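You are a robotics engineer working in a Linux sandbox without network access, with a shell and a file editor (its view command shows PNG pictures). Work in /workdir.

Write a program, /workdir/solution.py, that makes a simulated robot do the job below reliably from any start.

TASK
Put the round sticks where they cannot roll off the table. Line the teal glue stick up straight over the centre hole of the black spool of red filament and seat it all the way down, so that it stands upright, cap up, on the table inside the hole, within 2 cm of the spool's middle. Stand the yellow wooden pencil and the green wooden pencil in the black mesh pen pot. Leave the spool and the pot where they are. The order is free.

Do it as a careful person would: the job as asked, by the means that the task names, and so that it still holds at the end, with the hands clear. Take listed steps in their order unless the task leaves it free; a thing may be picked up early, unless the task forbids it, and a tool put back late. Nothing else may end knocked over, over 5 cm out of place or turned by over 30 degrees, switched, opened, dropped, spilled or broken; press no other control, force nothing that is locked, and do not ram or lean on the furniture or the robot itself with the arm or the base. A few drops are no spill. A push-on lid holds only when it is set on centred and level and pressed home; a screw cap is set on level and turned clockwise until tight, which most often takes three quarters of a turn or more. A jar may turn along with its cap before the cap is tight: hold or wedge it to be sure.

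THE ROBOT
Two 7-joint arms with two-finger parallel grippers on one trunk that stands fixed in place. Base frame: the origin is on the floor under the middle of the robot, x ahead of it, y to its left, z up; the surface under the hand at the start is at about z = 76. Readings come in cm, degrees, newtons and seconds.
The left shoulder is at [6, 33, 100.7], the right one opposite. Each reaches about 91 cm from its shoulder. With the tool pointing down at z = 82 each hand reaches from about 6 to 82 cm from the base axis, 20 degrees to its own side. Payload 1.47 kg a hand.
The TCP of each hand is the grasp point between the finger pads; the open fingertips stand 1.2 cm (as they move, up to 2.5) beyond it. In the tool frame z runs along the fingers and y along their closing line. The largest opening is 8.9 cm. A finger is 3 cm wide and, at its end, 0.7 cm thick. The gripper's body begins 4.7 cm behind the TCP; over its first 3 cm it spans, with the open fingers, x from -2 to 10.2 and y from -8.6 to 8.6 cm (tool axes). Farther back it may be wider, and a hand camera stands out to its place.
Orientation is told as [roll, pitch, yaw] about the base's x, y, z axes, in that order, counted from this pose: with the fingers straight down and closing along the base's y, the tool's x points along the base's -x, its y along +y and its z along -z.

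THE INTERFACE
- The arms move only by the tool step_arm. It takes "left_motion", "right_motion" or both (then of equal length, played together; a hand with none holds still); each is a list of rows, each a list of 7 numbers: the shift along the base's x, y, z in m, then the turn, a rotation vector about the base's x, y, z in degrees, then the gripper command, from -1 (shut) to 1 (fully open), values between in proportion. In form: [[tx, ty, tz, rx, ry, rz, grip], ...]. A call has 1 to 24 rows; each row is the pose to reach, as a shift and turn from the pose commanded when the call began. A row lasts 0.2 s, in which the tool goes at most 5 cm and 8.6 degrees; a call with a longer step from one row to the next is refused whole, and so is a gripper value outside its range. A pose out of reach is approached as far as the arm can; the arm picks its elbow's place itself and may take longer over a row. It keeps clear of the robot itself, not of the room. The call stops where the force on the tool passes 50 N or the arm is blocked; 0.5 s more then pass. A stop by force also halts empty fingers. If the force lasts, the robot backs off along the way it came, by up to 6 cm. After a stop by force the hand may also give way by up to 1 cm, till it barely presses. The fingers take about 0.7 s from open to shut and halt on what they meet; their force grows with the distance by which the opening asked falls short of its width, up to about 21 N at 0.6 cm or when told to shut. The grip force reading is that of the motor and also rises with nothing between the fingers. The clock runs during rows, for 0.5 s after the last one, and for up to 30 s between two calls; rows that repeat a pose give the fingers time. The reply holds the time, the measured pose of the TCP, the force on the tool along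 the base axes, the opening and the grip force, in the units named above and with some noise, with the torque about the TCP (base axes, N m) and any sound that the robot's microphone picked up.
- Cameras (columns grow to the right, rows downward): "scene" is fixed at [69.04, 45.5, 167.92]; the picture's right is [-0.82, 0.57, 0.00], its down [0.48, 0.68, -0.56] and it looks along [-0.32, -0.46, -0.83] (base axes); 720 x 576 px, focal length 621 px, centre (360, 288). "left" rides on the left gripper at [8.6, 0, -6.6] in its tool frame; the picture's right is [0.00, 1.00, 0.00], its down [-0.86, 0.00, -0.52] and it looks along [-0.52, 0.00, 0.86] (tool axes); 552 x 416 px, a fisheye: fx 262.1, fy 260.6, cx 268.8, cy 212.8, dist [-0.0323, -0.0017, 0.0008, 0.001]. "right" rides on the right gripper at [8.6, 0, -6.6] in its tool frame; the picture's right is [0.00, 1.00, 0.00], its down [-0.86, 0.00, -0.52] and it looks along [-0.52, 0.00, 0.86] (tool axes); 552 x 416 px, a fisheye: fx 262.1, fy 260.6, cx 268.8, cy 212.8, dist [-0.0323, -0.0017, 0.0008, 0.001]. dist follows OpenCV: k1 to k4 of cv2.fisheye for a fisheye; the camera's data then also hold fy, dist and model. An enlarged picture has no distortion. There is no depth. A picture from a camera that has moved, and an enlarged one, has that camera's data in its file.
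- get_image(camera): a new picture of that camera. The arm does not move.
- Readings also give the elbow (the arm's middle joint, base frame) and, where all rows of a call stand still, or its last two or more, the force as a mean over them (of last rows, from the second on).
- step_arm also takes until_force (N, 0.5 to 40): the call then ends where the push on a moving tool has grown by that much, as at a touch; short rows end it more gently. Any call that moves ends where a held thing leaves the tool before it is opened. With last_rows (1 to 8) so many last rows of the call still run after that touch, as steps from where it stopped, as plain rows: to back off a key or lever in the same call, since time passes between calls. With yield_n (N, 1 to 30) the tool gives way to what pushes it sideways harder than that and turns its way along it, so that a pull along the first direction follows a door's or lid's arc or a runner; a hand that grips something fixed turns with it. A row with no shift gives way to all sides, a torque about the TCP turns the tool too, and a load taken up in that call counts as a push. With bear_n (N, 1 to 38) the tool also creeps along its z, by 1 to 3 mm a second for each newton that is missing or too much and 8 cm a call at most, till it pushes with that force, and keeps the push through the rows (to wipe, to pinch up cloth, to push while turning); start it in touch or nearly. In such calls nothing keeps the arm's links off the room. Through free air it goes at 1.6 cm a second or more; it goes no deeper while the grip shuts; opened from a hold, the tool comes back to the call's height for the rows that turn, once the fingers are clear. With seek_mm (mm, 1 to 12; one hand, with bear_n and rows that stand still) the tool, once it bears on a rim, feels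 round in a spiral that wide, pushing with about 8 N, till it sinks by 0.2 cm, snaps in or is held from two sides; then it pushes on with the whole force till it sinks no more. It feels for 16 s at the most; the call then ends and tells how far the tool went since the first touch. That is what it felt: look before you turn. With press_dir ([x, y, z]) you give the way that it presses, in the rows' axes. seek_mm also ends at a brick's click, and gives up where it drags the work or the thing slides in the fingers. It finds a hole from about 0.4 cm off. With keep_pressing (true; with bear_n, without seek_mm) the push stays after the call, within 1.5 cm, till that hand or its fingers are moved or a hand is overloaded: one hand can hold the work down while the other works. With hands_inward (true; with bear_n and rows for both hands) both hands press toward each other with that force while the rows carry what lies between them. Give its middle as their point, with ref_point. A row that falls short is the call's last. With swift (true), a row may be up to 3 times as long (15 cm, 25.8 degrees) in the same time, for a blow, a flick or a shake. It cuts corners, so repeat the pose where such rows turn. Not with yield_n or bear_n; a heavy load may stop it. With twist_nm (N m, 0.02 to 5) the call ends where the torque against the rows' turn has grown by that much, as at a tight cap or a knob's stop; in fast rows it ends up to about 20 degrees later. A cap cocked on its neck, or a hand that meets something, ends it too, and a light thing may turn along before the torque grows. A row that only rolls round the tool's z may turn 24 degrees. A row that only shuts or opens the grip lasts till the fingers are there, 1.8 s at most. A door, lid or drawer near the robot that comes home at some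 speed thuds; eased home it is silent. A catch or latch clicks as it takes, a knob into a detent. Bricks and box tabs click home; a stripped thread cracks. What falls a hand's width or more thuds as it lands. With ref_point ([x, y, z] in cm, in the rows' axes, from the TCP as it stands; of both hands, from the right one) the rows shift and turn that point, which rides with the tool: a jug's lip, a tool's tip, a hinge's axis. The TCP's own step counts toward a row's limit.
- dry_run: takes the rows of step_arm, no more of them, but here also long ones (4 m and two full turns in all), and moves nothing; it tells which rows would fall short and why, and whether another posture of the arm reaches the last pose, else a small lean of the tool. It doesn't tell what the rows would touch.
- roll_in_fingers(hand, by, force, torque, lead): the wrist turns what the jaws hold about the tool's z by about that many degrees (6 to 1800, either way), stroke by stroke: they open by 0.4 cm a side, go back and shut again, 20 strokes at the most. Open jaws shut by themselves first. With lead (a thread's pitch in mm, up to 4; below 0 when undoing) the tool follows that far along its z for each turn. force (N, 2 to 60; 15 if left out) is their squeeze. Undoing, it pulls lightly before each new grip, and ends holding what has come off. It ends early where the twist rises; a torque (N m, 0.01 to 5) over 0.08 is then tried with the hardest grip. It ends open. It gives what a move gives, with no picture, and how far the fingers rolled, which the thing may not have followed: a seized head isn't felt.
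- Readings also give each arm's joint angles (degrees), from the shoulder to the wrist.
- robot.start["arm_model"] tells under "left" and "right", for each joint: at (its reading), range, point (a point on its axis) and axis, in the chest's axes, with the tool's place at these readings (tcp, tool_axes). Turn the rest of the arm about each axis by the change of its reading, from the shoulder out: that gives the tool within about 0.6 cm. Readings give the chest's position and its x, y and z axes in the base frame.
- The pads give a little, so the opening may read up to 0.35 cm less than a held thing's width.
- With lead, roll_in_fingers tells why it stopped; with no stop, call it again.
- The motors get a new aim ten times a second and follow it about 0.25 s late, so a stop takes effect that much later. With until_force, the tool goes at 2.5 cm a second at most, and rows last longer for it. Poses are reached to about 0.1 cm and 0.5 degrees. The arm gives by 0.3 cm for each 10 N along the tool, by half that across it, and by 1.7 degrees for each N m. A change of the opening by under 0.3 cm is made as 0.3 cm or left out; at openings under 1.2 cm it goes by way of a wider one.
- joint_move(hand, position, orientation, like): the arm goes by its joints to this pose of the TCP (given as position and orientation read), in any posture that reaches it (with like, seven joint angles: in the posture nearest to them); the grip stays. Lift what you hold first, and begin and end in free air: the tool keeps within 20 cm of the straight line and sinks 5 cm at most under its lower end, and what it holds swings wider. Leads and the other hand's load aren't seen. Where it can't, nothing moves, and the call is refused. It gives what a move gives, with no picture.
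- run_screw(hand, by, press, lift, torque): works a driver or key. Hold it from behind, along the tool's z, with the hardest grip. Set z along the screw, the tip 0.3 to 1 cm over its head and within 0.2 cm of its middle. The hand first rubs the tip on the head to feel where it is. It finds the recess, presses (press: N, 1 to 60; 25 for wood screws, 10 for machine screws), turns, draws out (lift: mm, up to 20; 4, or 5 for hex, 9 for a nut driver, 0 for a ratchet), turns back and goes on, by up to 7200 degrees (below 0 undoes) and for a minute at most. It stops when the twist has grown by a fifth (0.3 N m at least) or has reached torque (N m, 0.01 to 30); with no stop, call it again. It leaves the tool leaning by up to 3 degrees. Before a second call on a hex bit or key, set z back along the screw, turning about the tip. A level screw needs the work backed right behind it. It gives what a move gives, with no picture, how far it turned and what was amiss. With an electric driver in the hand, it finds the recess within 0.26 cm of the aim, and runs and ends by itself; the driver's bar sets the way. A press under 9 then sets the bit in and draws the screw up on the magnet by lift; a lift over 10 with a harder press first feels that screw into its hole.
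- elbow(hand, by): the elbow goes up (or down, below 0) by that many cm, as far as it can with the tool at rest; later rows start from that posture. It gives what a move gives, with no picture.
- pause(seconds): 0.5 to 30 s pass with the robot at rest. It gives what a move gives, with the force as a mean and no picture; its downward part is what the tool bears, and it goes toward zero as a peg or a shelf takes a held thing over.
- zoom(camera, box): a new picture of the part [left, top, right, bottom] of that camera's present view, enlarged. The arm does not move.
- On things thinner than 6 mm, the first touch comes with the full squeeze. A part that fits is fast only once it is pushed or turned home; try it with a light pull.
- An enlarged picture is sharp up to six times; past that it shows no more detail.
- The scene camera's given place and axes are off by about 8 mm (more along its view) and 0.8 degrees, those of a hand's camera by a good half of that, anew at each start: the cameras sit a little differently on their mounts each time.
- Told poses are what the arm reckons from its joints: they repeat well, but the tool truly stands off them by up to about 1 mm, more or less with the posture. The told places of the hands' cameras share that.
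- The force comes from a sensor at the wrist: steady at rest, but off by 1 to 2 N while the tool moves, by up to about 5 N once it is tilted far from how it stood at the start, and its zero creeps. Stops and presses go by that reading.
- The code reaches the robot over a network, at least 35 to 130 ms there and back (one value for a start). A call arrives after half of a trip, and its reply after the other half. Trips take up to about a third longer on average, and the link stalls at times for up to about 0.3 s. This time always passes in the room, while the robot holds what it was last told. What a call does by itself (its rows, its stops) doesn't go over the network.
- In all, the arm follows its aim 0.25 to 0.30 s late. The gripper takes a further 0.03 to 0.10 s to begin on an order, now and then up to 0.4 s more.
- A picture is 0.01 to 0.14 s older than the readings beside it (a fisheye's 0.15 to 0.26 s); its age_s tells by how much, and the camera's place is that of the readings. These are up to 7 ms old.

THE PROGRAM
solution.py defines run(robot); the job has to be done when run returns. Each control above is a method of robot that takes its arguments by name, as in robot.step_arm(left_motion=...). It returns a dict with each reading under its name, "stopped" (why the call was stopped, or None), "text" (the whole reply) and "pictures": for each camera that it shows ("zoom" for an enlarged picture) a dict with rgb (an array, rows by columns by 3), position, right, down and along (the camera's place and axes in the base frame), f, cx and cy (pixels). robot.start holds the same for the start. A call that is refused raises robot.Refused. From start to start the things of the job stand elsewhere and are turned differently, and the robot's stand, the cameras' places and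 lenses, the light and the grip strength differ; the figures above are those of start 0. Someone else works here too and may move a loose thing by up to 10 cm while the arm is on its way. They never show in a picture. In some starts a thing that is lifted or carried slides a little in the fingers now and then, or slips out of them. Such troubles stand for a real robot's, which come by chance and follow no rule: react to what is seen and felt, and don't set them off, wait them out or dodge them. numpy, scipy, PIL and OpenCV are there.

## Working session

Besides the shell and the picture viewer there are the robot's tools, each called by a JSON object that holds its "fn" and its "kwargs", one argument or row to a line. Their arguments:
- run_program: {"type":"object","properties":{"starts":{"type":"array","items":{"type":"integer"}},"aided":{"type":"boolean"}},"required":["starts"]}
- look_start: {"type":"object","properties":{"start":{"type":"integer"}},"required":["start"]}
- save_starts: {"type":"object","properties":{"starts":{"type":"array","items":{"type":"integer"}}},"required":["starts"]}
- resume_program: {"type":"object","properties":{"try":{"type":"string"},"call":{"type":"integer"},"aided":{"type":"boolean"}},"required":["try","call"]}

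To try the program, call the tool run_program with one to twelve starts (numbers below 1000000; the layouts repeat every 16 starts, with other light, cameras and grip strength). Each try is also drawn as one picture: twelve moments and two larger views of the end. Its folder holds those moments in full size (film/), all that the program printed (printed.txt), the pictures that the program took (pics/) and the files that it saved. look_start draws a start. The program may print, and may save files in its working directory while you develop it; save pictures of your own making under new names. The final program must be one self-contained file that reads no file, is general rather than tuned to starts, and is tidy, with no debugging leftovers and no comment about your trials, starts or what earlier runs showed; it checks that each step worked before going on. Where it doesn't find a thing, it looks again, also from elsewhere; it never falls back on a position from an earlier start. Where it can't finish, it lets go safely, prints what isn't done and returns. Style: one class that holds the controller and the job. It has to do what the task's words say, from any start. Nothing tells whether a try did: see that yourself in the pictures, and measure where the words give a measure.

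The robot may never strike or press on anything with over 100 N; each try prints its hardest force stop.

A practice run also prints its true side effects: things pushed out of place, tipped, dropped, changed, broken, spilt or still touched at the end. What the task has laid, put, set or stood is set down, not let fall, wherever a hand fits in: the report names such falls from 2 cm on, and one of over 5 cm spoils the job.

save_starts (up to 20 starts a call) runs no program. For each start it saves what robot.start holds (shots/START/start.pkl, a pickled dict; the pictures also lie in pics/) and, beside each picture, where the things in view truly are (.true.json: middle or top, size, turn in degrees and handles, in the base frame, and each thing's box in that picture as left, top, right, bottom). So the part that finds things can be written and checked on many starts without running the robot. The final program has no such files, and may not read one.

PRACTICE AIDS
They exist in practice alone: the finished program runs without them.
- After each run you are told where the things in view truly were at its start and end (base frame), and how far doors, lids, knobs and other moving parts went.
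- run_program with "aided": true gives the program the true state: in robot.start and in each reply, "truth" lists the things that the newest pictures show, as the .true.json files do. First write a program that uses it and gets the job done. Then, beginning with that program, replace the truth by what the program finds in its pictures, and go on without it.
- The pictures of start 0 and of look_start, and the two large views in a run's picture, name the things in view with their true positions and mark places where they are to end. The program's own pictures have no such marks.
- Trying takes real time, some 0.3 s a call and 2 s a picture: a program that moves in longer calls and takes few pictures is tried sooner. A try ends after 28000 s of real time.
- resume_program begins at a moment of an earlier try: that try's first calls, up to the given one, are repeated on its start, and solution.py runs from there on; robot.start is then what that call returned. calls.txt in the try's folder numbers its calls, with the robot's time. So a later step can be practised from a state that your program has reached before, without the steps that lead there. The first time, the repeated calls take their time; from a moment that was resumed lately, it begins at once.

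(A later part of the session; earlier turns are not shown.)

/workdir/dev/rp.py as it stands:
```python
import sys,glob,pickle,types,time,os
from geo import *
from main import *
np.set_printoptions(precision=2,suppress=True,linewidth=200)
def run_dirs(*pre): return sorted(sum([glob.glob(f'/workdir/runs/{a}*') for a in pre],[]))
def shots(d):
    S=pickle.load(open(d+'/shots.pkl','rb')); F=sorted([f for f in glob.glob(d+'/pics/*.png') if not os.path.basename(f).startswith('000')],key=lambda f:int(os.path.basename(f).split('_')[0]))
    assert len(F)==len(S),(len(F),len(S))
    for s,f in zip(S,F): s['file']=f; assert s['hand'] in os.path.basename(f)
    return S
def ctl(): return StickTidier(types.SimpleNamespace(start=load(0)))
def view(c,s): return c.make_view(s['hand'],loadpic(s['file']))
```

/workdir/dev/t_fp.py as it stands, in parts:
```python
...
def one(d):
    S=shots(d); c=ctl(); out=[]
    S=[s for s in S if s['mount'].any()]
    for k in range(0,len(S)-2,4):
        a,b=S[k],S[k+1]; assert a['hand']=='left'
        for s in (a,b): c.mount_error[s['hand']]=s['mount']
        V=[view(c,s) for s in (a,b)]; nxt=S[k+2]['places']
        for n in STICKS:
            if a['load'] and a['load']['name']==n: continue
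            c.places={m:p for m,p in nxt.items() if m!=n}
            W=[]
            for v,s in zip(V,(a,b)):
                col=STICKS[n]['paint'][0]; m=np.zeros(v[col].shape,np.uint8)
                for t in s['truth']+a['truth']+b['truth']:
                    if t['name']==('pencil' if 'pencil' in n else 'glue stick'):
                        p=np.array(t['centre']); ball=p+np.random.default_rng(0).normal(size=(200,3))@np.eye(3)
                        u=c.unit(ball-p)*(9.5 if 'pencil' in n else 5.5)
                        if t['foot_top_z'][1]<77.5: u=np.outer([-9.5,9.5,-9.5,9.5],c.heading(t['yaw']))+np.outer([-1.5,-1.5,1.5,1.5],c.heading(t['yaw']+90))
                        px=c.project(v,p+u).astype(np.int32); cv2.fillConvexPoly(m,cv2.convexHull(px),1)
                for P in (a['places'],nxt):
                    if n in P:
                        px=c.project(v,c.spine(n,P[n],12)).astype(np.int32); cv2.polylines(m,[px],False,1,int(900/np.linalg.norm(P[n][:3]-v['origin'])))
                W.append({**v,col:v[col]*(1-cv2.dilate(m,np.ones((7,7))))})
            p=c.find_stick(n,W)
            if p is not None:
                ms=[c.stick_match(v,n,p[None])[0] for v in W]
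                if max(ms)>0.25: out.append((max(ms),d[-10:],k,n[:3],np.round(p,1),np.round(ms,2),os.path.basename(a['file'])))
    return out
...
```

{"fn": "run_program", "kwargs": {
  "starts": [11,12,13,14,15],
  "aided": true
}}

```text
start 11: the program ran to its end; ended at 264 s after 189 calls; force stops 0; side effects: glue stick tipped; glue stick on the floor; glue stick was dropped, not set down; picture: runs/009_start11/film.png
truly, at the start (base frame, cm): glue stick middle [58.1, 28.5, 80.8], turned 149.0 degrees; table near end top [55.0, 3.0, 76.0], turned -90.0 degrees; pencil middle [49.9, 4.2, 76.4], turned 163.0 degrees; pen pot middle [58.3, -20.5, 80.9], turned -157.0 degrees; pencil middle [41.8, -33.4, 76.4], turned 99.0 degrees; filament spool middle [60.3, 16.9, 78.2], turned -90.0 degrees
truly, at the end (base frame, cm): glue stick middle [14.7, 23.9, 1.3], turned 171.0 degrees; table near end top [55.0, 3.0, 76.0], turned -90.0 degrees; pencil middle [58.8, -18.9, 83.7], turned 53.0 degrees; pen pot middle [58.3, -20.5, 80.9], turned -157.0 degrees; pencil middle [59.5, -19.4, 83.6], turned 52.0 degrees; filament spool middle [60.3, 16.9, 78.2], turned -90.0 degrees
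truly, parts that move: parts scale tare button slides from 0 (shut) to 2 (open) mm: -0 at the start, -0 to -0 on the way, -0 at the end; printer switch turns from -12 (shut) to 12 (open) degrees: -12 at the start, -12 to -12 on the way, -12 at the end; front left charger contact slides from 0 (shut) to 3 (open) mm: -0 at the start, -0 to -0 on the way, -0 at the end; rear left charger contact slides from 0 (shut) to 3 (open) mm: -0 at the start, -0 to -0 on the way, -0 at the end; bed carriage slides from 0 (shut) to 130 (open) mm: 0 at the start, 0 to 0 on the way, 0 at the end; print key slides from 0 (shut) to 2 (open) mm: -0 at the start, -0 to -0 on the way, -0 at the end; filament dryer switch turns from -12 (shut) to 12 (open) degrees: -12 at the start, -12 to -12 on the way, -12 at the end; printer stop key slides from 0 (shut) to 2 (open) mm: -0 at the start, -0 to -0 on the way, -0 at the end
The glue stick: forced slip
The green pencil: forced slip
The yellow pencil: forced slip
Not done: the glue stick does not stand in the spool.

start 12: the program ran to its end; ended at 311 s after 200 calls; force stops 0; side effects: pen pot pencil2 was dropped, not set down; picture: runs/009_start12/film.png
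truly, at the start (base frame, cm): glue stick middle [48.5, 48.1, 80.8], turned -127.0 degrees; table near end top [50.0, 3.0, 76.0], turned -90.0 degrees; pencil middle [34.8, 11.8, 76.4], turned -79.0 degrees; pen pot middle [48.6, -29.0, 80.9], turned 94.0 degrees; pencil middle [48.1, -42.4, 76.4], turned -175.0 degrees; filament spool middle [46.2, 10.8, 78.2], turned -90.0 degrees; parts scale tare button middle [59.4, 33.5, 77.9], slid to -0.0 (shut 0.0, open 0.2)
truly, at the end (base frame, cm): glue stick middle [46.2, 10.2, 80.8], turned -135.0 degrees; table near end top [50.0, 3.0, 76.0], turned -90.0 degrees; pencil middle [50.3, -29.6, 83.6], turned 128.0 degrees; pen pot middle [48.6, -29.0, 80.9], turned 94.0 degrees; pencil middle [49.4, -30.3, 83.4], turned 123.0 degrees; filament spool middle [46.2, 10.8, 78.2], turned -90.0 degrees; parts scale tare button middle [59.4, 33.5, 77.9], slid to -0.0 (shut 0.0, open 0.2)
truly, parts that move: parts scale tare button slides from 0 (shut) to 2 (open) mm: -0 at the start, -0 to -0 on the way, -0 at the end; front left charger contact slides from 0 (shut) to 3 (open) mm: -0 at the start, -0 to -0 on the way, -0 at the end; servo tester knob turns from -80 (shut) to 80 (open) degrees: -0 at the start, -0 to -0 on the way, -0 at the end; servo tester switch turns from -12 (shut) to 12 (open) degrees: -12 at the start, -12 to -12 on the way, -12 at the end; servo horn turns from -88 (shut) to 88 (open) degrees: -0 at the start, -0 to -0 on the way, -0 at the end; front right charger contact slides from 0 (shut) to 3 (open) mm: -0 at the start, -0 to -0 on the way, -0 at the end; rear left charger contact slides from 0 (shut) to 3 (open) mm: -0 at the start, -0 to -0 on the way, -0 at the end; print key slides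 from 0 (shut) to 2 (open) mm: -0 at the start, -0 to -0 on the way, -0 at the end
The glue stick: forced slip
The green pencil: forced slip
The yellow pencil: forced slip

start 13: the program ran to its end; ended at 384 s after 267 calls; force stops 0; side effects: none; picture: runs/009_start13/film.png
truly, at the start (base frame, cm): glue stick middle [44.7, 42.1, 80.8], turned -133.0 degrees; table near end top [50.0, 8.0, 76.0], turned -90.0 degrees; pencil middle [45.7, 12.7, 76.4], turned 110.0 degrees; pen pot middle [35.9, -1.8, 80.9], turned -99.0 degrees; pencil middle [50.5, -26.6, 76.4], turned -50.0 degrees; parts scale tare button middle [59.4, 38.5, 77.9], slid to -0.0 (shut 0.0, open 0.2); filament spool middle [62.8, 17.3, 78.2], turned -90.0 degrees
truly, at the end (base frame, cm): glue stick middle [63.1, 17.4, 80.8], turned 143.0 degrees; table near end top [50.0, 8.0, 76.0], turned -90.0 degrees; pencil middle [35.2, -0.3, 83.6], turned 114.0 degrees; pen pot middle [35.9, -1.8, 80.9], turned -99.0 degrees; pencil middle [35.9, -0.1, 83.7], turned 114.0 degrees; parts scale tare button middle [59.4, 38.5, 77.9], slid to -0.0 (shut 0.0, open 0.2)
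truly, parts that move: parts scale tare button slides from 0 (shut) to 2 (open) mm: -0 at the start, -0 to -0 on the way, -0 at the end; front left charger contact slides from 0 (shut) to 3 (open) mm: -0 at the start, -0 to -0 on the way, -0 at the end; front right charger contact slides from 0 (shut) to 3 (open) mm: -0 at the start, -0 to -0 on the way, -0 at the end; printer switch turns from -12 (shut) to 12 (open) degrees: -12 at the start, -12 to -12 on the way, -12 at the end; rear left charger contact slides from 0 (shut) to 3 (open) mm: -0 at the start, -0 to -0 on the way, -0 at the end; servo tester switch turns from -12 (shut) to 12 (open) degrees: -12 at the start, -12 to -12 on the way, -12 at the end; servo horn turns from -88 (shut) to 88 (open) degrees: -0 at the start, -0 to -0 on the way, -0 at the end; servo tester knob turns from -80 (shut) to 80 (open) degrees: -0 at the start, -0 to -0 on the way, -0 at the end
The glue stick: forced slip
The yellow pencil: it has moved
The yellow pencil: forced slip
The green pencil: forced slip

start 14: the program ran to its end; ended at 355 s after 263 calls; force stops 0; side effects: pen pot pencil5 was dropped, not set down; pen pot pencil2 was dropped, not set down; picture: runs/009_start14/film.png
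truly, at the start (base frame, cm): glue stick middle [51.8, 26.3, 80.8], turned 94.0 degrees; table near end top [60.0, 3.0, 76.0], turned -90.0 degrees; pencil middle [52.2, 5.9, 76.4], turned -133.0 degrees; pen pot middle [55.4, -8.7, 80.9], turned 71.0 degrees; pencil middle [57.0, -34.5, 76.4], turned -114.0 degrees
truly, at the end (base frame, cm): glue stick middle [74.4, 12.7, 80.8], turned 171.0 degrees; table near end top [60.0, 3.0, 76.0], turned -90.0 degrees; pencil middle [55.4, -9.7, 83.6], turned -37.0 degrees; pen pot middle [54.2, -8.6, 80.9], turned 72.0 degrees; pencil middle [54.9, -10.3, 83.7], turned -37.0 degrees
truly, parts that move: parts scale tare button slides from 0 (shut) to 2 (open) mm: -0 at the start, -0 to -0 on the way, -0 at the end; printer switch turns from -12 (shut) to 12 (open) degrees: -12 at the start, -12 to -12 on the way, -12 at the end; front left charger contact slides from 0 (shut) to 3 (open) mm: -0 at the start, -0 to -0 on the way, -0 at the end; front right charger contact slides from 0 (shut) to 3 (open) mm: -0 at the start, -0 to -0 on the way, -0 at the end; bed carriage slides from 0 (shut) to 130 (open) mm: 0 at the start, 0 to 0 on the way, 0 at the end; printer stop key slides from 0 (shut) to 2 (open) mm: -0 at the start, -0 to -0 on the way, -0 at the end; print head slides from -60 (shut) to 60 (open) mm: 0 at the start, 0 to 0 on the way, 0 at the end; print key slides from 0 (shut) to 2 (open) mm: -0 at the start, -0 to -0 on the way, -0 at the end
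Putting the glue stick back: forced slip
The glue stick: the hand has no room or reach at the spool
The yellow pencil: forced slip
The green pencil: forced slip

start 15: the program ran to its end; ended at 367 s after 261 calls; force stops 0; side effects: none; picture: runs/009_start15/film.png
truly, at the start (base frame, cm): glue stick middle [49.4, 26.1, 80.8], turned -31.0 degrees; table near end top [55.0, 3.0, 76.0], turned -90.0 degrees; pencil middle [43.3, 19.6, 76.4], turned 177.0 degrees; pen pot middle [42.4, -9.1, 80.9], turned -128.0 degrees; pencil middle [43.2, -31.4, 76.4], turned -56.0 degrees; filament spool middle [61.3, 8.8, 78.2], turned -90.0 degrees; parts scale tare button middle [64.4, 33.5, 77.9], slid to -0.0 (shut 0.0, open 0.2)
truly, at the end (base frame, cm): glue stick middle [61.1, 8.6, 80.8], turned 84.0 degrees; table near end top [55.0, 3.0, 76.0], turned -90.0 degrees; pencil middle [44.3, -9.1, 83.7], turned -34.0 degrees; pen pot middle [42.4, -9.1, 80.9], turned -128.0 degrees; pencil middle [43.6, -10.3, 83.6], turned -27.0 degrees
truly, parts that move: parts scale tare button slides from 0 (shut) to 2 (open) mm: -0 at the start, -0 to -0 on the way, -0 at the end; printer switch turns from -12 (shut) to 12 (open) degrees: -12 at the start, -12 to -12 on the way, -12 at the end; print key slides from 0 (shut) to 2 (open) mm: -0 at the start, -0 to -0 on the way, -0 at the end; bed carriage slides from 0 (shut) to 130 (open) mm: 0 at the start, 0 to 0 on the way, 0 at the end; printer stop key slides from 0 (shut) to 2 (open) mm: -0 at the start, -0 to -0 on the way, -0 at the end; print head slides from -60 (shut) to 60 (open) mm: 0 at the start, 0 to 0 on the way, 0 at the end; front left charger contact slides from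 0 (shut) to 3 (open) mm: -0 at the start, -0 to -0 on the way, -0 at the end; front right charger contact slides from 0 (shut) to 3 (open) mm: -0 at the start, -0 to -0 on the way, -0 at the end
The glue stick: forced slip
The green pencil: it has moved
The green pencil: forced slip
The yellow pencil: forced slip
```

```bash
cd /workdir/dev; python3 summ.py 009 | cut -c1-200
```

```text
== 009_start11
    [8 32] GRIP glue stick left [57.8 28.4 84.8  0.   0.  54.9] hold 2.0 gap 6.0 cost 0.9
    [16 56] TEST drop glue stick 3/7 [58.4 24.8 92.9 -0.3 27.1 58. ]
    [16 59] SOUND ['heard: thud']
    [16 67] TROUBLE glue stick forced slip
    [18 67] LOOK [57.45 23.22 92.5 ]
    [20 71] LOOK [60.17 16.85 76.  ]
    [22 77] LOOK [48.  5. 76.]
    [24 84] LOOK [45. 35. 76.]
    [26 91] LOOK [ 45. -30.  76.]
    [28 97] LOOK [ 66. -15.  76.]
    [30 104] LOOK [66. 20. 76.]
    [32 111] LOOK [ 50. -55.  76.]
    [34 119] LOOK [50. 58. 76.]
    [44 157] TEST drop green pencil 21/25 [  58.7  -18.4  101.6   -0.8   69.  -124.2]
    [44 158] SOUND ['heard: thud']
    [44 169] TROUBLE green pencil forced slip
    [54 195] TEST drop yellow pencil 21/25 [ 55.4 -14.7 105.6   0.3  71.6 -82.6]
    [54 196] SOUND ['heard: thud']
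    [54 206] TROUBLE yellow pencil forced slip
    [56 208] yel[54.3 -3.7 76.4 -0. ] r56 .90/.87 e[a-0.69 l-0.26 z-0.02 y0.3] MOVED32.2
    [72 264] END [False, np.True_, np.True_] 31.597893503
== 009_start12
    [16 57] TEST drop glue stick 2/16 [47.9 46.6 93.   0.2  2.2 79.2]
    [16 58] SOUND ['heard: thud']
    [16 68] TROUBLE glue stick forced slip
    [18 68] glu[48. 37.8 77.2 0. ] r47 .99/.91 e[0.12 -0.18 -0.08] dz2.4/3.5 MOVED22.3
    [26 89]  seat (array([46.2, 11.9, 82.6,  0. , 70. , 91. ]), 5.4)
    [42 147] TEST drop green pencil 19/27 [  51.2  -34.7  100.6   -0.1   55.5 -219.8]
    [42 164] TROUBLE green pencil forced slip
    [52 208] TEST drop yellow pencil 39/40 [ 52.7 -31.6 105.6  -1.   74.7 123.6]
    [52 210] SOUND ['heard: thud']
    [52 228] joint_move [47.1, -51.4, -34.5, 128.0, -7.3, 86.6, -151.0]
    [52 228] TROUBLE yellow pencil forced slip
    [54 232] yel[58.2 -40. 76.4 -0. ] r53 .62/.75 e[a0.52 l0.23 z-0.02 y0.8] MOVED32.7
    [68 301] SHORT right hand out of reach, approached as far as the arm can: row 6 (row 6: joint 3, 7 at its end (1 is at the shoulder); short by 0.4 cm and 4.0 degrees)
    [68 305] joint_move [54.0, -55.8, -37.1, 127.9, -12.1, 87.5, -145.7]
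    [70 311] END [np.True_, np.True_, np.True_] 33.076609494
== 009_start13
    [16 57] TEST drop glue stick 2/13 [44.  41.3 93.   0.  -5.3 73.1]
    [16 59] SOUND ['heard: thud']
    [16 67] TROUBLE glue stick forced slip
    [18 67] LOOK [44.07 41.55 89.97]
    [20 72] glu[47.9 51.9 77.2 0. ] r41 .76/.24 e[0.41 1.16 -0.08] dz2.4/3.3 MOVED24.0
    [36 146] joint_move [59.3, -58.9, -38.7, 127.4, -15.7, 88.9, -141.6]
    [44 162] yel[46.1 5.1 76.4 0. ] r12 .70/.57 e[a-0.23 l0.20 z-0.02 y0.5] MOVED8.4
    [44 173] TROUBLE yellow pencil it has moved
    [54 198] TEST drop yellow pencil 14/23 [ 39.2   5.4  99.7  -0.4  40.9 -72.5]
    [54 199] SOUND ['heard: thud']
    [54 208] TROUBLE yellow pencil forced slip
    [56 210] yel[37.1 13.1 76.4 0. ] r47 .87/.65 e[a-0.75 l-0.01 z-0.02 y-0.3] MOVED27.2
    [80 289] TEST drop green pencil 10/19 [ 41.5  -9.   97.1  -0.3  40.4 -63.3]
    [80 290] SOUND ['heard: thud']
    [80 299] TROUBLE green pencil forced slip
    [82 299] LOOK [ 42.51 -11.04  92.29]
    [84 303] gre[43.5 -12.2 76.4 0. ] r37 .27/.92 e[a0.50 l0.02 z-0.02 y0.0] MOVED21.6
    [100 372] LOOK [37.56 -1.05 85.05]
    [102 377] gre[36.3 0.6 84. -0.9] r29 .01/.43 e[0.41 0.7 0.26] dz15.1/14.8 MOVED5.0 IN
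    [102 384] END [np.True_, np.True_, np.True_] 47.260539973
== 009_start14
    [8 32]   dry left hand would fall short: row 6 (row 6: the arm is stretched; short by 0.5 cm and 0.0 degrees; another posture of the arm reaches the last pose)
    [8 32]   dry left hand would fall short: row 6 (row 6: the arm is stretched; short by 0.5 cm and 0.0 degrees; another posture of the arm reaches the last pose)
    [8 32]   dry left hand would fall short: row 6 (row 6: the arm is stretched; short by 0.6 cm and 1.0 degrees; another posture of the arm reaches the last pose)
    [8 32]   dry left hand would fall short: row 6 (row 6: the arm is stretched; short by 0.5 cm and 1.0 degrees; another posture of the arm reaches the last pose)
    [8 32]   dry left hand would fall short: row 6 (row 6: the arm is stretched; short by 0.5 cm and 1.0 degrees; another posture of the arm reaches the last pose)
    [8 32]   dry left hand would fall short: row 7 (row 7: the arm is stretched; short by 0.5 cm and 1.0 degrees; another posture of the arm reaches the last pose)
    [8 32]   dry left hand would fall short: row 7 (row 7: the arm is stretched; short by 0.5 cm and 1.0 degrees; another posture of the arm reaches the last pose)
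    [8 32]   dry left hand would fall short: row 7 (row 7: the arm is stretched; short by 0.5 cm and 2.0 degrees; another posture of the arm reaches the last pose)
    [16 54]   dry left hand would fall short: row 2 (row 2: the arm is stretched; short by 0.6 cm and 0.0 degrees; another posture of the arm reaches the last pose)
    [16 54]   dry left hand would fall short: row 2 (row 2: the arm is stretched; short by 0.6 cm and 0.0 degrees; another posture of the arm reaches the last pose)
    [16 54]   dry left hand would fall short: row 2 (row 2: the arm is stretched; short by 0.6 cm and 0.0 degrees; another posture of the arm reaches the last pose)
    [16 54]   dry left hand would fall short: row 2 (row 2: the arm is stretched; short by 0.6 cm and 1.0 degrees; another posture of the arm reaches the last pose)
    [16 54]   dry left hand would fall short: row 2 (row 2: the arm is stretched; short by 0.6 cm and 1.0 degrees; another posture of the arm reaches the last pose)
    [16 54]   dry left hand would fall short: row 2 (row 2: the arm is stretched; short by 0.6 cm and 1.0 degrees; another posture of the arm reaches the last pose)
    [16 54]   dry left hand would fall short: row 3 (row 3: the arm is stretched; short by 0.6 cm and 1.0 degrees; another posture of the arm reaches the last pose)
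    [16 54]   dry left hand would fall short: row 3 (row 3: the arm is stretched; short by 0.6 cm and 2.0 degrees; another posture of the arm reaches the last pose)
    [16 54]  seat None
    [16 54] PUTBACK
    [16 58] TEST drop glue stick 3/3 [51.7 27.2 88.1 -0.3  3.2 81.4]
    [16 70] TROUBLE glue stick the hand has no room or reach at the spool
    [18 70] glu[51.3 19.6 77.2 0. ] r51 .93/.88 e[-0.25 -0.39 -0.08] dz2.4/2.7 MOVED19.9
    [32 123] SHORT left hand out of reach, approached as far as the arm can: row 12 (row 12: joint 3, 7 at its end (1 is at the shoulder); short by 0.7 cm and 3.0 degrees)
    [32 127] joint_move [54.1, -55.6, -37.0, 127.9, -12.2, 87.6, -145.5]
    [44 155] TEST drop yellow pencil 17/31 [53.2 -4.6 99.3  0.1 37.6 93.4]
    [44 156] SOUND ['heard: thud']
    [44 167] TROUBLE yellow pencil forced slip
    [46 169] yel[47.8 2.9 76.4 0. ] r56 .88/.85 e[a-0.66 l0.13 z-0.02 y-0.2] MOVED26.4
    [60 224] SHORT left hand out of reach, approached as far as the arm can: row 8 (row 8: joint 3, 7 at its end (1 is at the shoulder); short by 1.1 cm and 3.0 degrees)
    [60 228] joint_move [54.2, -55.5, -37.1, 127.7, -12.2, 87.8, -145.7]
    [70 259] TEST drop green pencil 20/29 [  58.   -16.6  102.5   -0.3   58.5 -193.1]
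    [70 260] SOUND ['heard: thud']
    [70 274] TROUBLE green pencil forced slip
    [72 274] LOOK [ 57.37 -16.37  97.27]
    [74 278] gre[69.2 -18.7 76.4 -0. ] r43 0.23/.71 e[a-0.23 l0.21 z-2.32 y-1.3] MOVED28.4
    [74 283] GRIP green pencil right [ 64.5 -17.7  78.5   0.    0.  -11.3] hold 3.8 gap 3.0 cost 5.5
    [76 288] gre[68.8 -18.3 76.4 -0. ] r25 0.19/.79 e[a0.24 l-0.04 z-2.32 y0.6]
    [78 293] gre[69.1 -18.4 76.4 -0. ] r20 0.12/.75 e[a-0.10 l-0.05 z-2.32 y0.9]
    [80 296] gre[69. -18.4 76.4 -0. ] r17 0.09/.74 e[a-0.01 l-0.05 z-2.32 y0.7]
    [82 301]  held [-4.91  1.13] slant 101.0 was [-4.8   2.09] 90.0 z86 e[a0.13 l0.02 z-1.39 y-0.1] SLID
    [82 301]  seat (array([  54.1,  -10. ,   89.7,    0. ,   86. , -213.7]), 4.6)
    [88 344] SHORT right hand out of reach, approached as far as the arm can: row 5 (row 5: joint 6, 7 at its end (1 is at the shoulder); short by 1.0 cm and 7.0 degrees)
    [88 350] joint_move [47.6, -51.8, -34.8, 127.9, -7.5, 86.6, -150.9]
    [90 355] END [np.True_, np.True_, np.True_] 40.561870972
== 009_start15
    [16 56] TEST drop glue stick 7/10 [59.7 11.4 92.9 -0.1  0.4 55.4]
    [16 66] TROUBLE glue stick forced slip
    [18 66] glu[59.6 11.4 85.2 -1. ] r51 .99/.96 e[-0.07 -0.04 0.03] dz9.7/9.7 MOVED7.6
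    [18 66] LOOK [59.63 11.36 85.23]
    [42 134] gre[47.4 -27.2 76.4 0. ] r18 .39/.65 e[a0.48 l0.01 z-0.02 y-0.6] MOVED6.4
    [42 141] TROUBLE green pencil it has moved
    [52 171] TEST drop green pencil 10/22 [  48.8  -25.3   98.3   -0.3   21.3 -225.9]
    [52 172] SOUND ['heard: thud']
    [52 188] TROUBLE green pencil forced slip
    [54 188] gre[50.9 -27.8 76.4 -0. ] r49 .37/.64 e[a-0.39 l0.17 z-0.02 y-0.6] MOVED22.8
    [78 282] TEST drop yellow pencil 7/20 [ 47.1  11.8  91.    0.1  19.4 170.5]
    [78 297] TROUBLE yellow pencil forced slip
    [80 299] yel[42.9 11.6 76.4 -0. ] r49 .90/.55 e[a0.65 l0.05 z-0.02 y-0.5] MOVED13.9
    [90 330] glu[61.9 9.3 80.9 -1. ] r44 .58/.11 e[0.84 0.69 0.05] dz9.7/9.7 IN
    [94 353] SHORT left hand out of reach, approached as far as the arm can: row 13 (row 13: joint 6, 7 at its end (1 is at the shoulder); short by 1.3 cm and 4.0 degrees)
    [94 354] SHORT left hand out of reach, approached as far as the arm can: row 1 (row 1: joint 6, 7 at its end (1 is at the shoulder); short by 1.3 cm and 1.0 degrees)
    [94 358] joint_move [40.2, -48.2, -31.5, 128.1, -3.0, 86.1, -156.0]
    [96 367] END [np.True_, np.True_, np.True_] 46.091406773
glu-far:n13 m0.26 x1.23; glu-near:n39 m0.18 x0.59; glu-unseen:23; gre-unseen:9; pen-far:n90 m0.15 x0.26; pen-near:n71 m0.05 x0.21; penIN-far:n4 m0.23 x0.45; penIN-near:n25 m0.16 x0.81; pot-far:n49 m0.
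```

```bash
cd /workdir/dev; ls ../runs/009_start14/ ; grep -v " dry " ../runs/009_start14/log.txt | sed -n 1,200p | grep -n "GRIP\|seat\|touch\|TEST\|held\|shut\|pot\[" | cut -c1-200; echo; grep "GRIP\|seat\|touch\|TEST\|shut" ../runs/009_start12/log.txt | cut -c1-200;  echo; grep "GRIP\|seat\|touch\|TEST\|shut" ../runs/009_start11/log.txt | cut -c1-200
```

```text
calls.txt
film
film.png
log.txt
pics
printed.txt
shots.pkl
solution.py
3:[8 32]   obs spo[73.8 13. ] r67 .50/.53 | pot[55. -8.7] r56 .49/.71 e[-0.36 0.01] | glu[51.6 26.3 80.9 -1. ] r47 .81/.93 e[-0.2 -0.03 0.05] dz9.7/9.7 | yel[51.5 5.4 76.4 0. ] r56 .84/.87 e[a-0.80 l0
4:[8 32] GRIP glue stick left [51.6 26.3 83.9  0.   0.  81.6] hold 2.9 gap 6.0 cost 0.1
5:[10 43]   obs spo[73.9 12.9] r36 .68/.50 e[-0.13 -0.09] | pot[55. -8.7] r56 .00/.72 e[-0.36 -0.04] | glu[51.8 26.1 80.9 -1. ] r24 .89/.73 e[-0.03 -0.17 0.05] dz9.7/9.7 | yel[51.7 5.6 76.4 0. ] r62 .
8:[14 53]  shut 2.48
9:[16 54]   obs spo[73.8 12.9] r33 .36/.50 e[-0.18 -0.13] | pot[55. -8.7] r56 .00/.72 e[-0.37 -0.04] | yel[51.8 5.7 76.4 0. ] r62 .20/.83 e[a-0.42 l0.14 z-0.02 y-1.0] | gre[56.6 -34.9 76.4 0. ] r52 .0
10:[16 54]  held [0.   3.25] slant -0.0 was [0.   3.05] -0.0 z91 e[-0.01 -0.02 -0.15] dz9.7/9.7 
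11:[16 54]  seat None
13:[16 58] TEST drop glue stick 3/3 [51.7 27.2 88.1 -0.3  3.2 81.4]
14:[16 62]  shut 0.0
16:[18 70]   obs spo= .50/.50 | pot[55. -8.7] r56 .47/.71 e[-0.38 0.01] | glu[51.3 19.6 77.2 0. ] r51 .93/.88 e[-0.25 -0.39 -0.08] dz2.4/2.7 MOVED19.9 | yel[51.6 5.5 76.4 0. ] r56 .84/.89 e[a-0.69 l0.
17:[18 70] GRIP glue stick left [ 51.1  17.3  78.5   0.  -20.   87.4] hold 2.9 gap 6.0 cost 2.7
18:[20 78]   obs spo[73.9 12.7] r30 .37/.40 e[-0.06 -0.28] | pot[55. -8.7] r56 .00/.71 e[-0.36 -0.03] | glu[51.4 19.9 77.2 0. ] r22 .94/.92 e[-0.13 -0.13 -0.08] dz2.4/2.7 | yel[51.7 5.5 76.4 0. ] r18 
21:[24 88]  touch z78.52 goal 77.87 F [-0.5, -0.4, 0.7] J [44, 25, -19, 118, -14, 47, -56]
22:[24 89]  shut 2.48
23:[26 90]   obs spo= .11/.41 | pot[55. -8.7] r56 .00/.71 e[-0.36 -0.04] | yel[51.7 5.5 76.4 0. ] r13 .34/.53 e[a-0.65 l0.03 z-0.02 y-3.3] | gre[56.6 -34.8 76.4 0. ] r52 .00/.90 e[a-0.48 l0.22 z-0.02 
24:[26 90]  held [-1.29  1.8 ] slant 70.0 was [-1.76  1.97] 70.0 z86 e[-0.05 -0.85  0.35] dz2.4/2.9 
25:[26 90]  seat (array([ 72.7,  13.1,  82.7,   0. ,  70. , 163.4]), 4.5)
26:[28 99]   obs spo[73.9 12.8] r26 .31/.43 e[-0.09 -0.18] | pot[55.1 -8.8] r56 .05/.67 e[-0.32 -0.09] | yel= .00/.53 | gre[56.6 -34.8 76.4 0. ] r52 .00/.90 e[a-0.45 l0.21 z-0.02 y-0.4]
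27:[28 99]  held [-1.19  1.77] slant 70.0 was [-1.29  1.8 ] 70.0 z90 e[-0.41  0.04  0.91] dz9.7/9.7 
28:[28 106]  touch z83.46 goal 80.88 F [-0.7, 0.5, 3.1] J [54, 46, -41, 105, 174, 33, -146]
30:[32 114]   obs spo= .60/.47 | pot[55.3 -8.8] r46 .61/.42 e[-0.08 -0.1 ] | glu[73.8 12.7 80.9 -1. ] r32 .80/.85 e[-0.59 -0. 0.05] dz9.7/9.7 IN | yel= .42/.51 | gre[56.7 -35. 76.4 0. ] r52 .56/.85 e[
34:[34 130] GRIP yellow pencil left [48.2  2.2 78.5  0.   0.  43.7] hold 3.8 gap 3.0 cost 0.1
35:[36 135]   obs spo= .41/.44 | pot[55.1 -8.9] r26 .74/.63 e[-0.3 -0.15] | glu= .00/.81 | yel[51.7 5.4 76.4 0. ] r26 .77/.72 e[a-0.71 l0.00 z-0.02 y0.3] | gre[56.6 -34.9 76.4 0. ] r52 .00/.89 e[a-0.5
36:[38 138]   obs spo= .40/.45 | pot[55.1 -8.9] r26 .67/.63 e[-0.26 -0.15] | glu= .00/.80 | yel[51.7 5.4 76.4 0. ] r26 .91/.68 e[a-0.71 l-0.02 z-0.02 y0.5] | gre[56.6 -34.9 76.4 0. ] r52 .00/.90 e[a-0
39:[42 147]  touch z78.52 goal 77.87 F [0.1, -0.2, 0.8] J [60, 28, -25, 115, 18, 40, -109]
40:[42 148]  shut 0.72
41:[44 150]   obs spo= .07/.45 | pot[55.2 -8.9] r22 .65/.55 e[-0.2 -0.21] | glu= .00/.81 | gre[56.6 -34.9 76.4 0. ] r52 .00/.90 e[a-0.50 l0.16 z-0.02 y-0.2]
42:[44 150]  held [-4.8   2.09] slant 90.0 was [-4.8   2.09] 90.0 z86 e[a-0.61 l-0.03 z0.09 y0.2] 
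43:[44 150]  seat (array([ 55.4,  -9. ,  89.9,   0. ,  75. , 139.6]), 1.1)
44:[44 155] TEST drop yellow pencil 17/31 [53.2 -4.6 99.3  0.1 37.6 93.4]
46:[44 158]  shut 0.0
49:[46 173] GRIP yellow pencil left [45.  -0.9 78.5  0.   0.  53.8] hold 3.8 gap 3.0 cost 0.1
53:[52 188]  touch z78.51 goal 77.87 F [-0.4, 0.0, 0.8] J [53, 25, -12, 117, 8, 39, -91]
54:[52 189]  shut 0.75
55:[54 190]   obs spo= .02/.44 | pot[55. -8.9] r23 .63/.61 e[-0.4 -0.21] | glu= .00/.83 | gre[56.7 -34.8 76.4 0. ] r52 .00/.88 e[a-0.37 l0.20 z-0.02 y-0.4]
56:[54 190]  held [-4.4   2.09] slant 90.0 was [-4.8   2.09] 90.0 z85 e[a-1.04 l0.02 z0.11 y-0.4] 
57:[54 190]  seat (array([ 55.1,  -9. ,  89.5,   0. ,  75. , 139.5]), 1.6)
59:[56 199]  held [-4.4   2.09] slant 90.0 was [-4.4   2.09] 90.0 z101 e[ 0.04 -0.2   1.  ] dz16.8/16.9 
60:[56 207]  touch z90.51 goal 87.76 F [-0.7, 0.1, 3.3] J [93, 35, -54, 121, 174, 38, -148]
66:[62 230] GRIP green pencil right [  58.6  -30.6   78.5    0.     0.  -114.2] hold 3.8 gap 3.0 cost 0.2
70:[68 251]  touch z78.47 goal 77.87 F [-0.3, 0.4, 0.8] J [31, 30, -30, 114, 22, 42, -78]
71:[68 252]  shut 0.72
73:[70 253]  held [-4.8   2.17] slant 89.0 was [-4.8   2.09] 90.0 z85 e[a0.57 l-0.07 z-0.12 y0.3] 
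74:[70 253]  seat (array([  54. ,  -10.2,   89.9,    0. ,   74. , -213.8]), 4.0)
75:[70 259] TEST drop green pencil 20/29 [  58.   -16.6  102.5   -0.3   58.5 -193.1]
77:[70 261]  shut 0.0
82:[74 283] GRIP green pencil right [ 64.5 -17.7  78.5   0.    0.  -11.3] hold 3.8 gap 3.0 cost 5.5
83:[76 288]   obs spo= .50/.58 | pot[55.2 -8.8] r22 .32/.49 e[-0.19 -0.1 ] | glu[74. 12.6 80.9 -1. ] r38 .86/.89 e[-0.37 -0.09 0.05] dz9.7/9.7 IN | yel[56.1 -10.3 83.7 -0.8] r15 .71/.95 e[-0.19 -0.11 
86:[80 299]  touch z78.49 goal 77.87 F [-0.8, 0.3, 0.5] J [146, -68, -108, 90, -67, 73, -122]
87:[80 300]  shut 0.72
88:[82 301]   obs spo= .50/.27 | pot[55.1 -8.7] r18 .39/.40 e[-0.26 0. ] | glu UNSEEN | yel[56.3 -10.2 83.7 -0.8] r11 .37/.96 e[0.02 0.02 0.07] dz14.5/14.7 IN
89:[82 301]  held [-4.91  1.13] slant 101.0 was [-4.8   2.09] 90.0 z86 e[a0.13 l0.02 z-1.39 y-0.1] SLID
90:[82 301]  seat (array([  54.1,  -10. ,   89.7,    0. ,   86. , -213.7]), 4.6)
92:[84 315]  held [-5.01  1.11] slant 101.0 was [-4.91  1.13] 101.0 z107 e[ 1.11 -0.69 -0.31] dz16.8/16.4 
93:[84 327]  touch z89.25 goal 87.94 F [0.4, 1.7, -0.6] J [77, 63, -29, 96, 110, -66, -30]
95:[88 334]   obs spo= .51/.67 | pot[54.1 -8.6] r37 .28/.52 e[-0.05 0.02] | glu[74.3 12.5 80.9 -1. ] r44 .91/.96 e[-0.13 -0.22 0.05] dz9.7/9.7 IN | yel[55.4 -9.8 83.8 -0.8] r29 .27/.93 e[0.02 -0.12 0.

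[8 33] GRIP glue stick left [48.8 48.3 83.9  0.   0.  79.6] hold 2.9 gap 6.0 cost 0.1
[14 53]  shut 2.44
[16 54]  seat (array([46.2, 10.6, 83.9,  0. , -0. , 70.9]), 2.3)
[16 57] TEST drop glue stick 2/16 [47.9 46.6 93.   0.2  2.2 79.2]
[16 60]  shut 0.0
[18 68] GRIP glue stick left [ 48.1  35.5  78.5   0.  -20.   92. ] hold 2.9 gap 6.0 cost 2.7
[24 86]  touch z78.57 goal 77.87 F [-0.1, -0.3, 0.1] J [24, 13, -21, 137, -27, 36, -63]
[24 88]  shut 2.48
[26 89]  seat (array([46.2, 11.9, 82.6,  0. , 70. , 91. ]), 5.4)
[28 102]  touch z83.40 goal 80.78 F [1.0, 0.2, 1.1] J [31, 24, -32, 135, 89, 82, -155]
[34 117] GRIP green pencil right [  52.2  -42.3   78.5    0.     0.  -175.7] hold 3.8 gap 3.0 cost 0.3
[40 139]  touch z78.45 goal 77.87 F [-0.1, 0.2, 0.5] J [18, 20, -29, 127, 16, 36, -27]
[40 140]  shut 0.75
[42 142]  seat (array([  49. ,  -29.5,   89.9,    0. ,   75. , -235.1]), 1.7)
[42 147] TEST drop green pencil 19/27 [  51.2  -34.7  100.6   -0.1   55.5 -219.8]
[42 149]  shut 0.0
[44 169] GRIP yellow pencil left [ 34.   15.7  78.5   0.    0.  281.3] hold 3.8 gap 3.0 cost 1.8
[50 195]  touch z78.54 goal 77.87 F [0.2, 0.0, 0.9] J [-49, -39, 88, 153, 59, 47, 90]
[50 197]  shut 0.72
[52 198]  seat (array([ 50.2, -28.2,  89.7,   0. ,  75. , 124.6]), 4.0)
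[52 208] TEST drop yellow pencil 39/40 [ 52.7 -31.6 105.6  -1.   74.7 123.6]
[52 211]  shut 0.0
[54 232] GRIP yellow pencil right [  60.9  -44.    78.5    0.     0.  -236.2] hold 3.8 gap 3.0 cost 1.3
[60 259]  touch z78.57 goal 77.87 F [-0.2, -0.1, 0.5] J [130, -41, -135, 105, -36, 50, 70]
[60 260]  shut 0.68
[62 261]  seat (array([  50.2,  -28.2,   89.8,    0. ,   75. , -235.1]), 3.5)
[64 280]  touch z89.01 goal 88.05 F [0.5, 0.1, 0.3] J [112, 56, -80, 143, -39, 34, 127]

[8 32] GRIP glue stick left [57.8 28.4 84.8  0.   0.  54.9] hold 2.0 gap 6.0 cost 0.9
[14 51]  shut 2.5
[16 52]  seat (array([60.2, 16.8, 84.8,  0. , -0. , 63.4]), 1.6)
[16 56] TEST drop glue stick 3/7 [58.4 24.8 92.9 -0.3 27.1 58. ]
[16 60]  shut 0.0
[36 133] GRIP green pencil right [ 40.8 -28.4  78.5   0.    0.  -80.4] hold 3.8 gap 3.0 cost 0.1
[42 148]  touch z78.44 goal 77.87 F [0.2, -0.1, 0.4] J [36, 0, -28, 153, 0, 27, -91]
[42 149]  shut 0.77
[44 150]  seat (array([  58. ,  -20.3,   90. ,    0. ,   74. , -126.4]), 1.2)
[44 157] TEST drop green pencil 21/25 [  58.7  -18.4  101.6   -0.8   69.  -124.2]
[44 159]  shut 0.0
[46 171] GRIP yellow pencil right [ 44.7   5.7  78.5   0.    0.  -16.7] hold 3.8 gap 3.0 cost 0.0
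[52 187]  touch z78.41 goal 77.87 F [0.1, -0.1, 0.6] J [57, 30, -13, 110, 10, 42, -125]
[52 188]  shut 0.77
[54 189]  seat (array([ 56.2, -20.3,  89.9,   0. ,  75. , -86.4]), 3.5)
[54 195] TEST drop yellow pencil 21/25 [ 55.4 -14.7 105.6   0.3  71.6 -82.6]
[54 198]  shut 0.0
[56 208] GRIP yellow pencil right [ 53.8   1.   78.5   0.    0.  -84.7] hold 3.8 gap 3.0 cost 0.6
[62 226]  touch z78.42 goal 77.87 F [0.1, 0.3, 0.5] J [28, 36, 9, 99, -7, 46, -56]
[62 227]  shut 0.67
[64 228]  seat (array([ 56.2, -20.3,  89.9,   0. ,  75. , -86.4]), 3.3)
[66 244]  touch z90.35 goal 88.14 F [0.4, 0.0, 0.4] J [-18, 31, 7, 108, 66, 86, -140]
```

View /workdir/runs/009_start14/film.png

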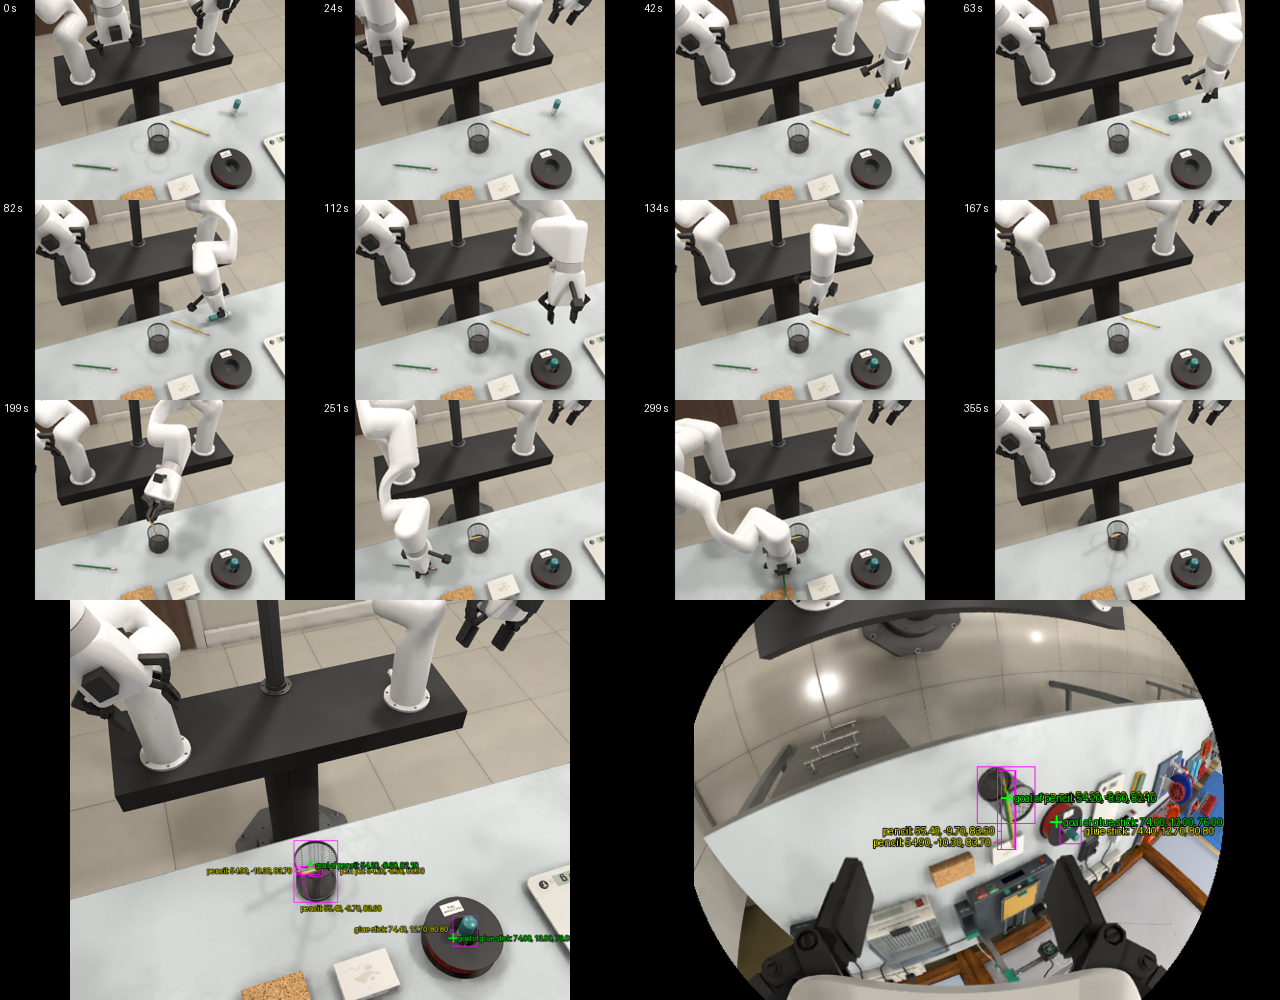

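```bash
cd /workdir/dev; python3 - <<'E'
from rp import *
for r,ks in (('009_start14',range(42,90)),('009_start12',range(40,70))):
    S=shots(run_dirs(r)[0]); print(r); last=None
    for k in ks:
        s=S[k]; o=[(t['name'][:5],t['centre'],t.get('tilt'),t['foot_top_z']) for t in s['truth'] if t['name'] in('pencil','pen pot')]
        o=[x for x in o]
        if k%2==0: acc={}
        for x in o: acc[str(x)]=1
        if k%2==1:
            cur=sorted(acc)
            if cur!=last: print(k+1,round(s['t']),' '.join(cur).replace("'","").replace(', ',' '))
            last=cur
E
tail -5 ../runs/009_start14/printed.txt; grep -n "" ../runs/009_start14/calls.txt | sed -n 1,6p | cut -c1-200
```

```text
009_start14
44 150 (pen p [55.4 -8.7 80.9] 0 [76.0 85.8]) (penci [52.3 5.8 83.4] 4 [82.9 83.8]) (penci [57.0 -34.5 76.4] 0 [76.0 76.8])
46 169 (pen p [55.4 -8.7 80.9] 0 [76.0 85.8]) (penci [48.3 3.4 76.4] 108 [75.9 76.9]) (penci [57.0 -34.5 76.4] 0 [76.0 76.8])
54 190 (pen p [55.4 -8.7 80.9] 0 [76.0 85.8]) (penci [48.3 3.4 83.3] 108 [82.8 83.8]) (penci [57.0 -34.5 76.4] 0 [76.0 76.8])
56 199 (pen p [55.4 -8.7 80.9] 0 [76.0 85.8]) (penci [57.0 -34.5 76.4] 0 [76.0 76.8]) (penci [58.1 -11.4 95.6] 95 [87.2 104.1])
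58 207 (pen p [55.4 -8.7 80.9] 0 [76.0 85.8]) (penci [55.9 -9.6 84.8] 95 [76.4 93.2]) (penci [57.0 -34.5 76.4] 0 [76.0 76.8])
60 215 (pen p [55.4 -8.7 80.9] 0 [76.0 85.8]) (penci [56.3 -10.2 83.6] 116 [76.3 91.0]) (penci [57.0 -34.5 76.4] 0 [76.0 76.8])
70 253 (pen p [55.4 -8.7 80.9] 0 [76.0 85.8]) (penci [56.3 -10.2 83.6] 116 [76.3 91.0]) (penci [57.0 -34.5 83.4] 3 [83.0 83.8])
72 274 (pen p [55.4 -8.7 80.9] 0 [76.0 85.8]) (penci [56.3 -10.2 83.6] 116 [76.3 91.0]) (penci [69.0 -18.4 78.7] 50 [75.6 81.8])
82 301 (pen p [55.4 -8.7 80.9] 0 [76.0 85.8]) (penci [56.3 -10.2 83.6] 116 [76.3 91.0]) (penci [69.0 -18.4 85.8] 49 [82.7 88.9])
84 315 (pen p [55.4 -8.7 80.9] 0 [76.0 85.8]) (penci [56.3 -10.2 83.6] 116 [76.3 91.0]) (penci [57.3 -12.2 101.8] 75 [93.6 110.0])
86 327 (pen p [54.2 -8.6 80.9] 0 [76.0 85.8]) (penci [53.5 -9.6 84.5] 75 [76.3 92.7]) (penci [55.2 -10.0 83.6] 115 [76.3 90.9])
88 334 (pen p [54.2 -8.6 80.9] 0 [76.0 85.8]) (penci [54.9 -10.3 83.7] 65 [76.3 91.1]) (penci [55.4 -9.7 83.6] 113 [76.3 91.0])
009_start12
42 142 (pen p [48.6 -29.0 80.9] 0 [76.0 85.8]) (penci [34.8 11.8 76.4] 0 [76.0 76.8]) (penci [48.0 -42.4 83.4] 2 [83.0 83.8])
44 164 (pen p [48.6 -29.0 80.9] 0 [76.0 85.8]) (penci [34.8 11.8 76.4] 0 [76.0 76.8]) (penci [49.4 -30.2 83.4] 95 [76.2 90.7])
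52 198 (pen p [48.6 -29.0 80.9] 0 [76.0 85.8]) (penci [34.8 11.8 83.4] 4 [83.0 83.8]) (penci [49.4 -30.2 83.4] 95 [76.2 90.7])
54 232 (pen p [48.6 -29.0 80.9] 0 [76.0 85.8]) (penci [49.4 -30.2 83.4] 95 [76.2 90.7]) (penci [58.7 -40.3 76.4] 18 [75.9 76.9])
62 261 (pen p [48.6 -29.0 80.9] 0 [76.0 85.8]) (penci [49.4 -30.2 83.4] 95 [76.2 90.7]) (penci [58.7 -40.3 83.4] 18 [82.9 83.9])
64 269 (pen p [48.6 -29.0 80.9] 0 [76.0 85.8]) (penci [49.4 -30.2 83.4] 95 [76.2 90.7]) (penci [53.4 -32.5 102.1] 76 [93.6 110.5]) (penci [53.4 -32.6 102.2] 76 [93.7 110.6])
66 280 (pen p [48.6 -29.0 80.9] 0 [76.0 85.8]) (penci [49.4 -30.2 83.4] 95 [76.2 90.7]) (penci [50.7 -28.8 84.8] 76 [76.3 93.2])
68 288 (pen p [48.6 -29.0 80.9] 0 [76.0 85.8]) (penci [49.4 -30.3 83.4] 96 [76.2 90.7]) (penci [50.3 -29.6 83.6] 63 [76.2 91.0])
Putting the glue stick back: forced slip
The glue stick: the hand has no room or reach at the spool
The yellow pencil: forced slip
The green pencil: forced slip
1:1 0.8 s step_arm
2:2 3.0 s step_arm
3:3 3.8 s step_arm
4:4 6.0 s step_arm
5:5 8.2 s step_arm
6:6 9.3 s pause
```

```bash
cd /workdir; printf 'def run(robot):\n    pass\n' > solution.py; awk '($2>213 && $2<218) || ($2>325 && $2<336) || ($2>251 && $2<256)' runs/009_start14/calls.txt | tr '\n' ';'; echo;  awk '($2>160 && $2<166)' runs/009_start12/calls.txt | tr '\n' ';'
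```

```text
174 213.4 s step_arm;175 214.7 s step_arm;176 214.7 s get_image;177 214.8 s get_image;178 216.9 s step_arm;200 252.0 s step_arm;201 253.2 s step_arm;202 253.3 s get_image;203 253.4 s get_image;204 254.3 s dry_run;244 326.6 s step_arm;245 326.7 s get_image;246 326.8 s get_image;247 328.0 s step_arm;248 329.2 s step_arm;249 333.2 s step_arm;250 334.4 s step_arm;251 334.5 s get_image;252 334.6 s get_image;
116 161.5 s step_arm;117 164.1 s step_arm;118 164.2 s get_image;119 164.3 s get_image;
```

{"fn": "resume_program", "kwargs": {
  "try": "009_start14",
  "call": 177
}}

```text
start 14: the program ran to its end; ended at 215 s after 0 calls; force stops 0; side effects: none; picture: runs/010_start14/film.png
truly, at the start (base frame, cm): glue stick middle [51.8, 26.3, 80.8], turned 94.0 degrees; table near end top [60.0, 3.0, 76.0], turned -90.0 degrees; pencil middle [52.2, 5.9, 76.4], turned -133.0 degrees; pen pot middle [55.4, -8.7, 80.9], turned 71.0 degrees; pencil middle [57.0, -34.5, 76.4], turned -114.0 degrees
truly, at the end (base frame, cm): glue stick middle [74.4, 12.7, 80.8], turned 171.0 degrees; table near end top [60.0, 3.0, 76.0], turned -90.0 degrees; pencil middle [56.3, -10.2, 83.6], turned -43.0 degrees; pen pot middle [55.4, -8.7, 80.9], turned 72.0 degrees; pencil middle [57.0, -34.5, 76.4], turned -114.0 degrees; printed bearing block middle [75.0, -6.0, 77.1], turned -90.0 degrees; sanding block middle [74.0, -22.0, 77.5], turned -90.0 degrees; filament spool middle [74.0, 13.0, 78.2], turned -90.0 degrees
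truly, parts that move: parts scale tare button slides from 0 (shut) to 2 (open) mm: -0 at the start, -0 to -0 on the way, -0 at the end; bed carriage slides from 0 (shut) to 130 (open) mm: 0 at the start, 0 to 0 on the way, 0 at the end; print key slides from 0 (shut) to 2 (open) mm: -0 at the start, -0 to -0 on the way, -0 at the end; printer stop key slides from 0 (shut) to 2 (open) mm: -0 at the start, -0 to -0 on the way, -0 at the end
```

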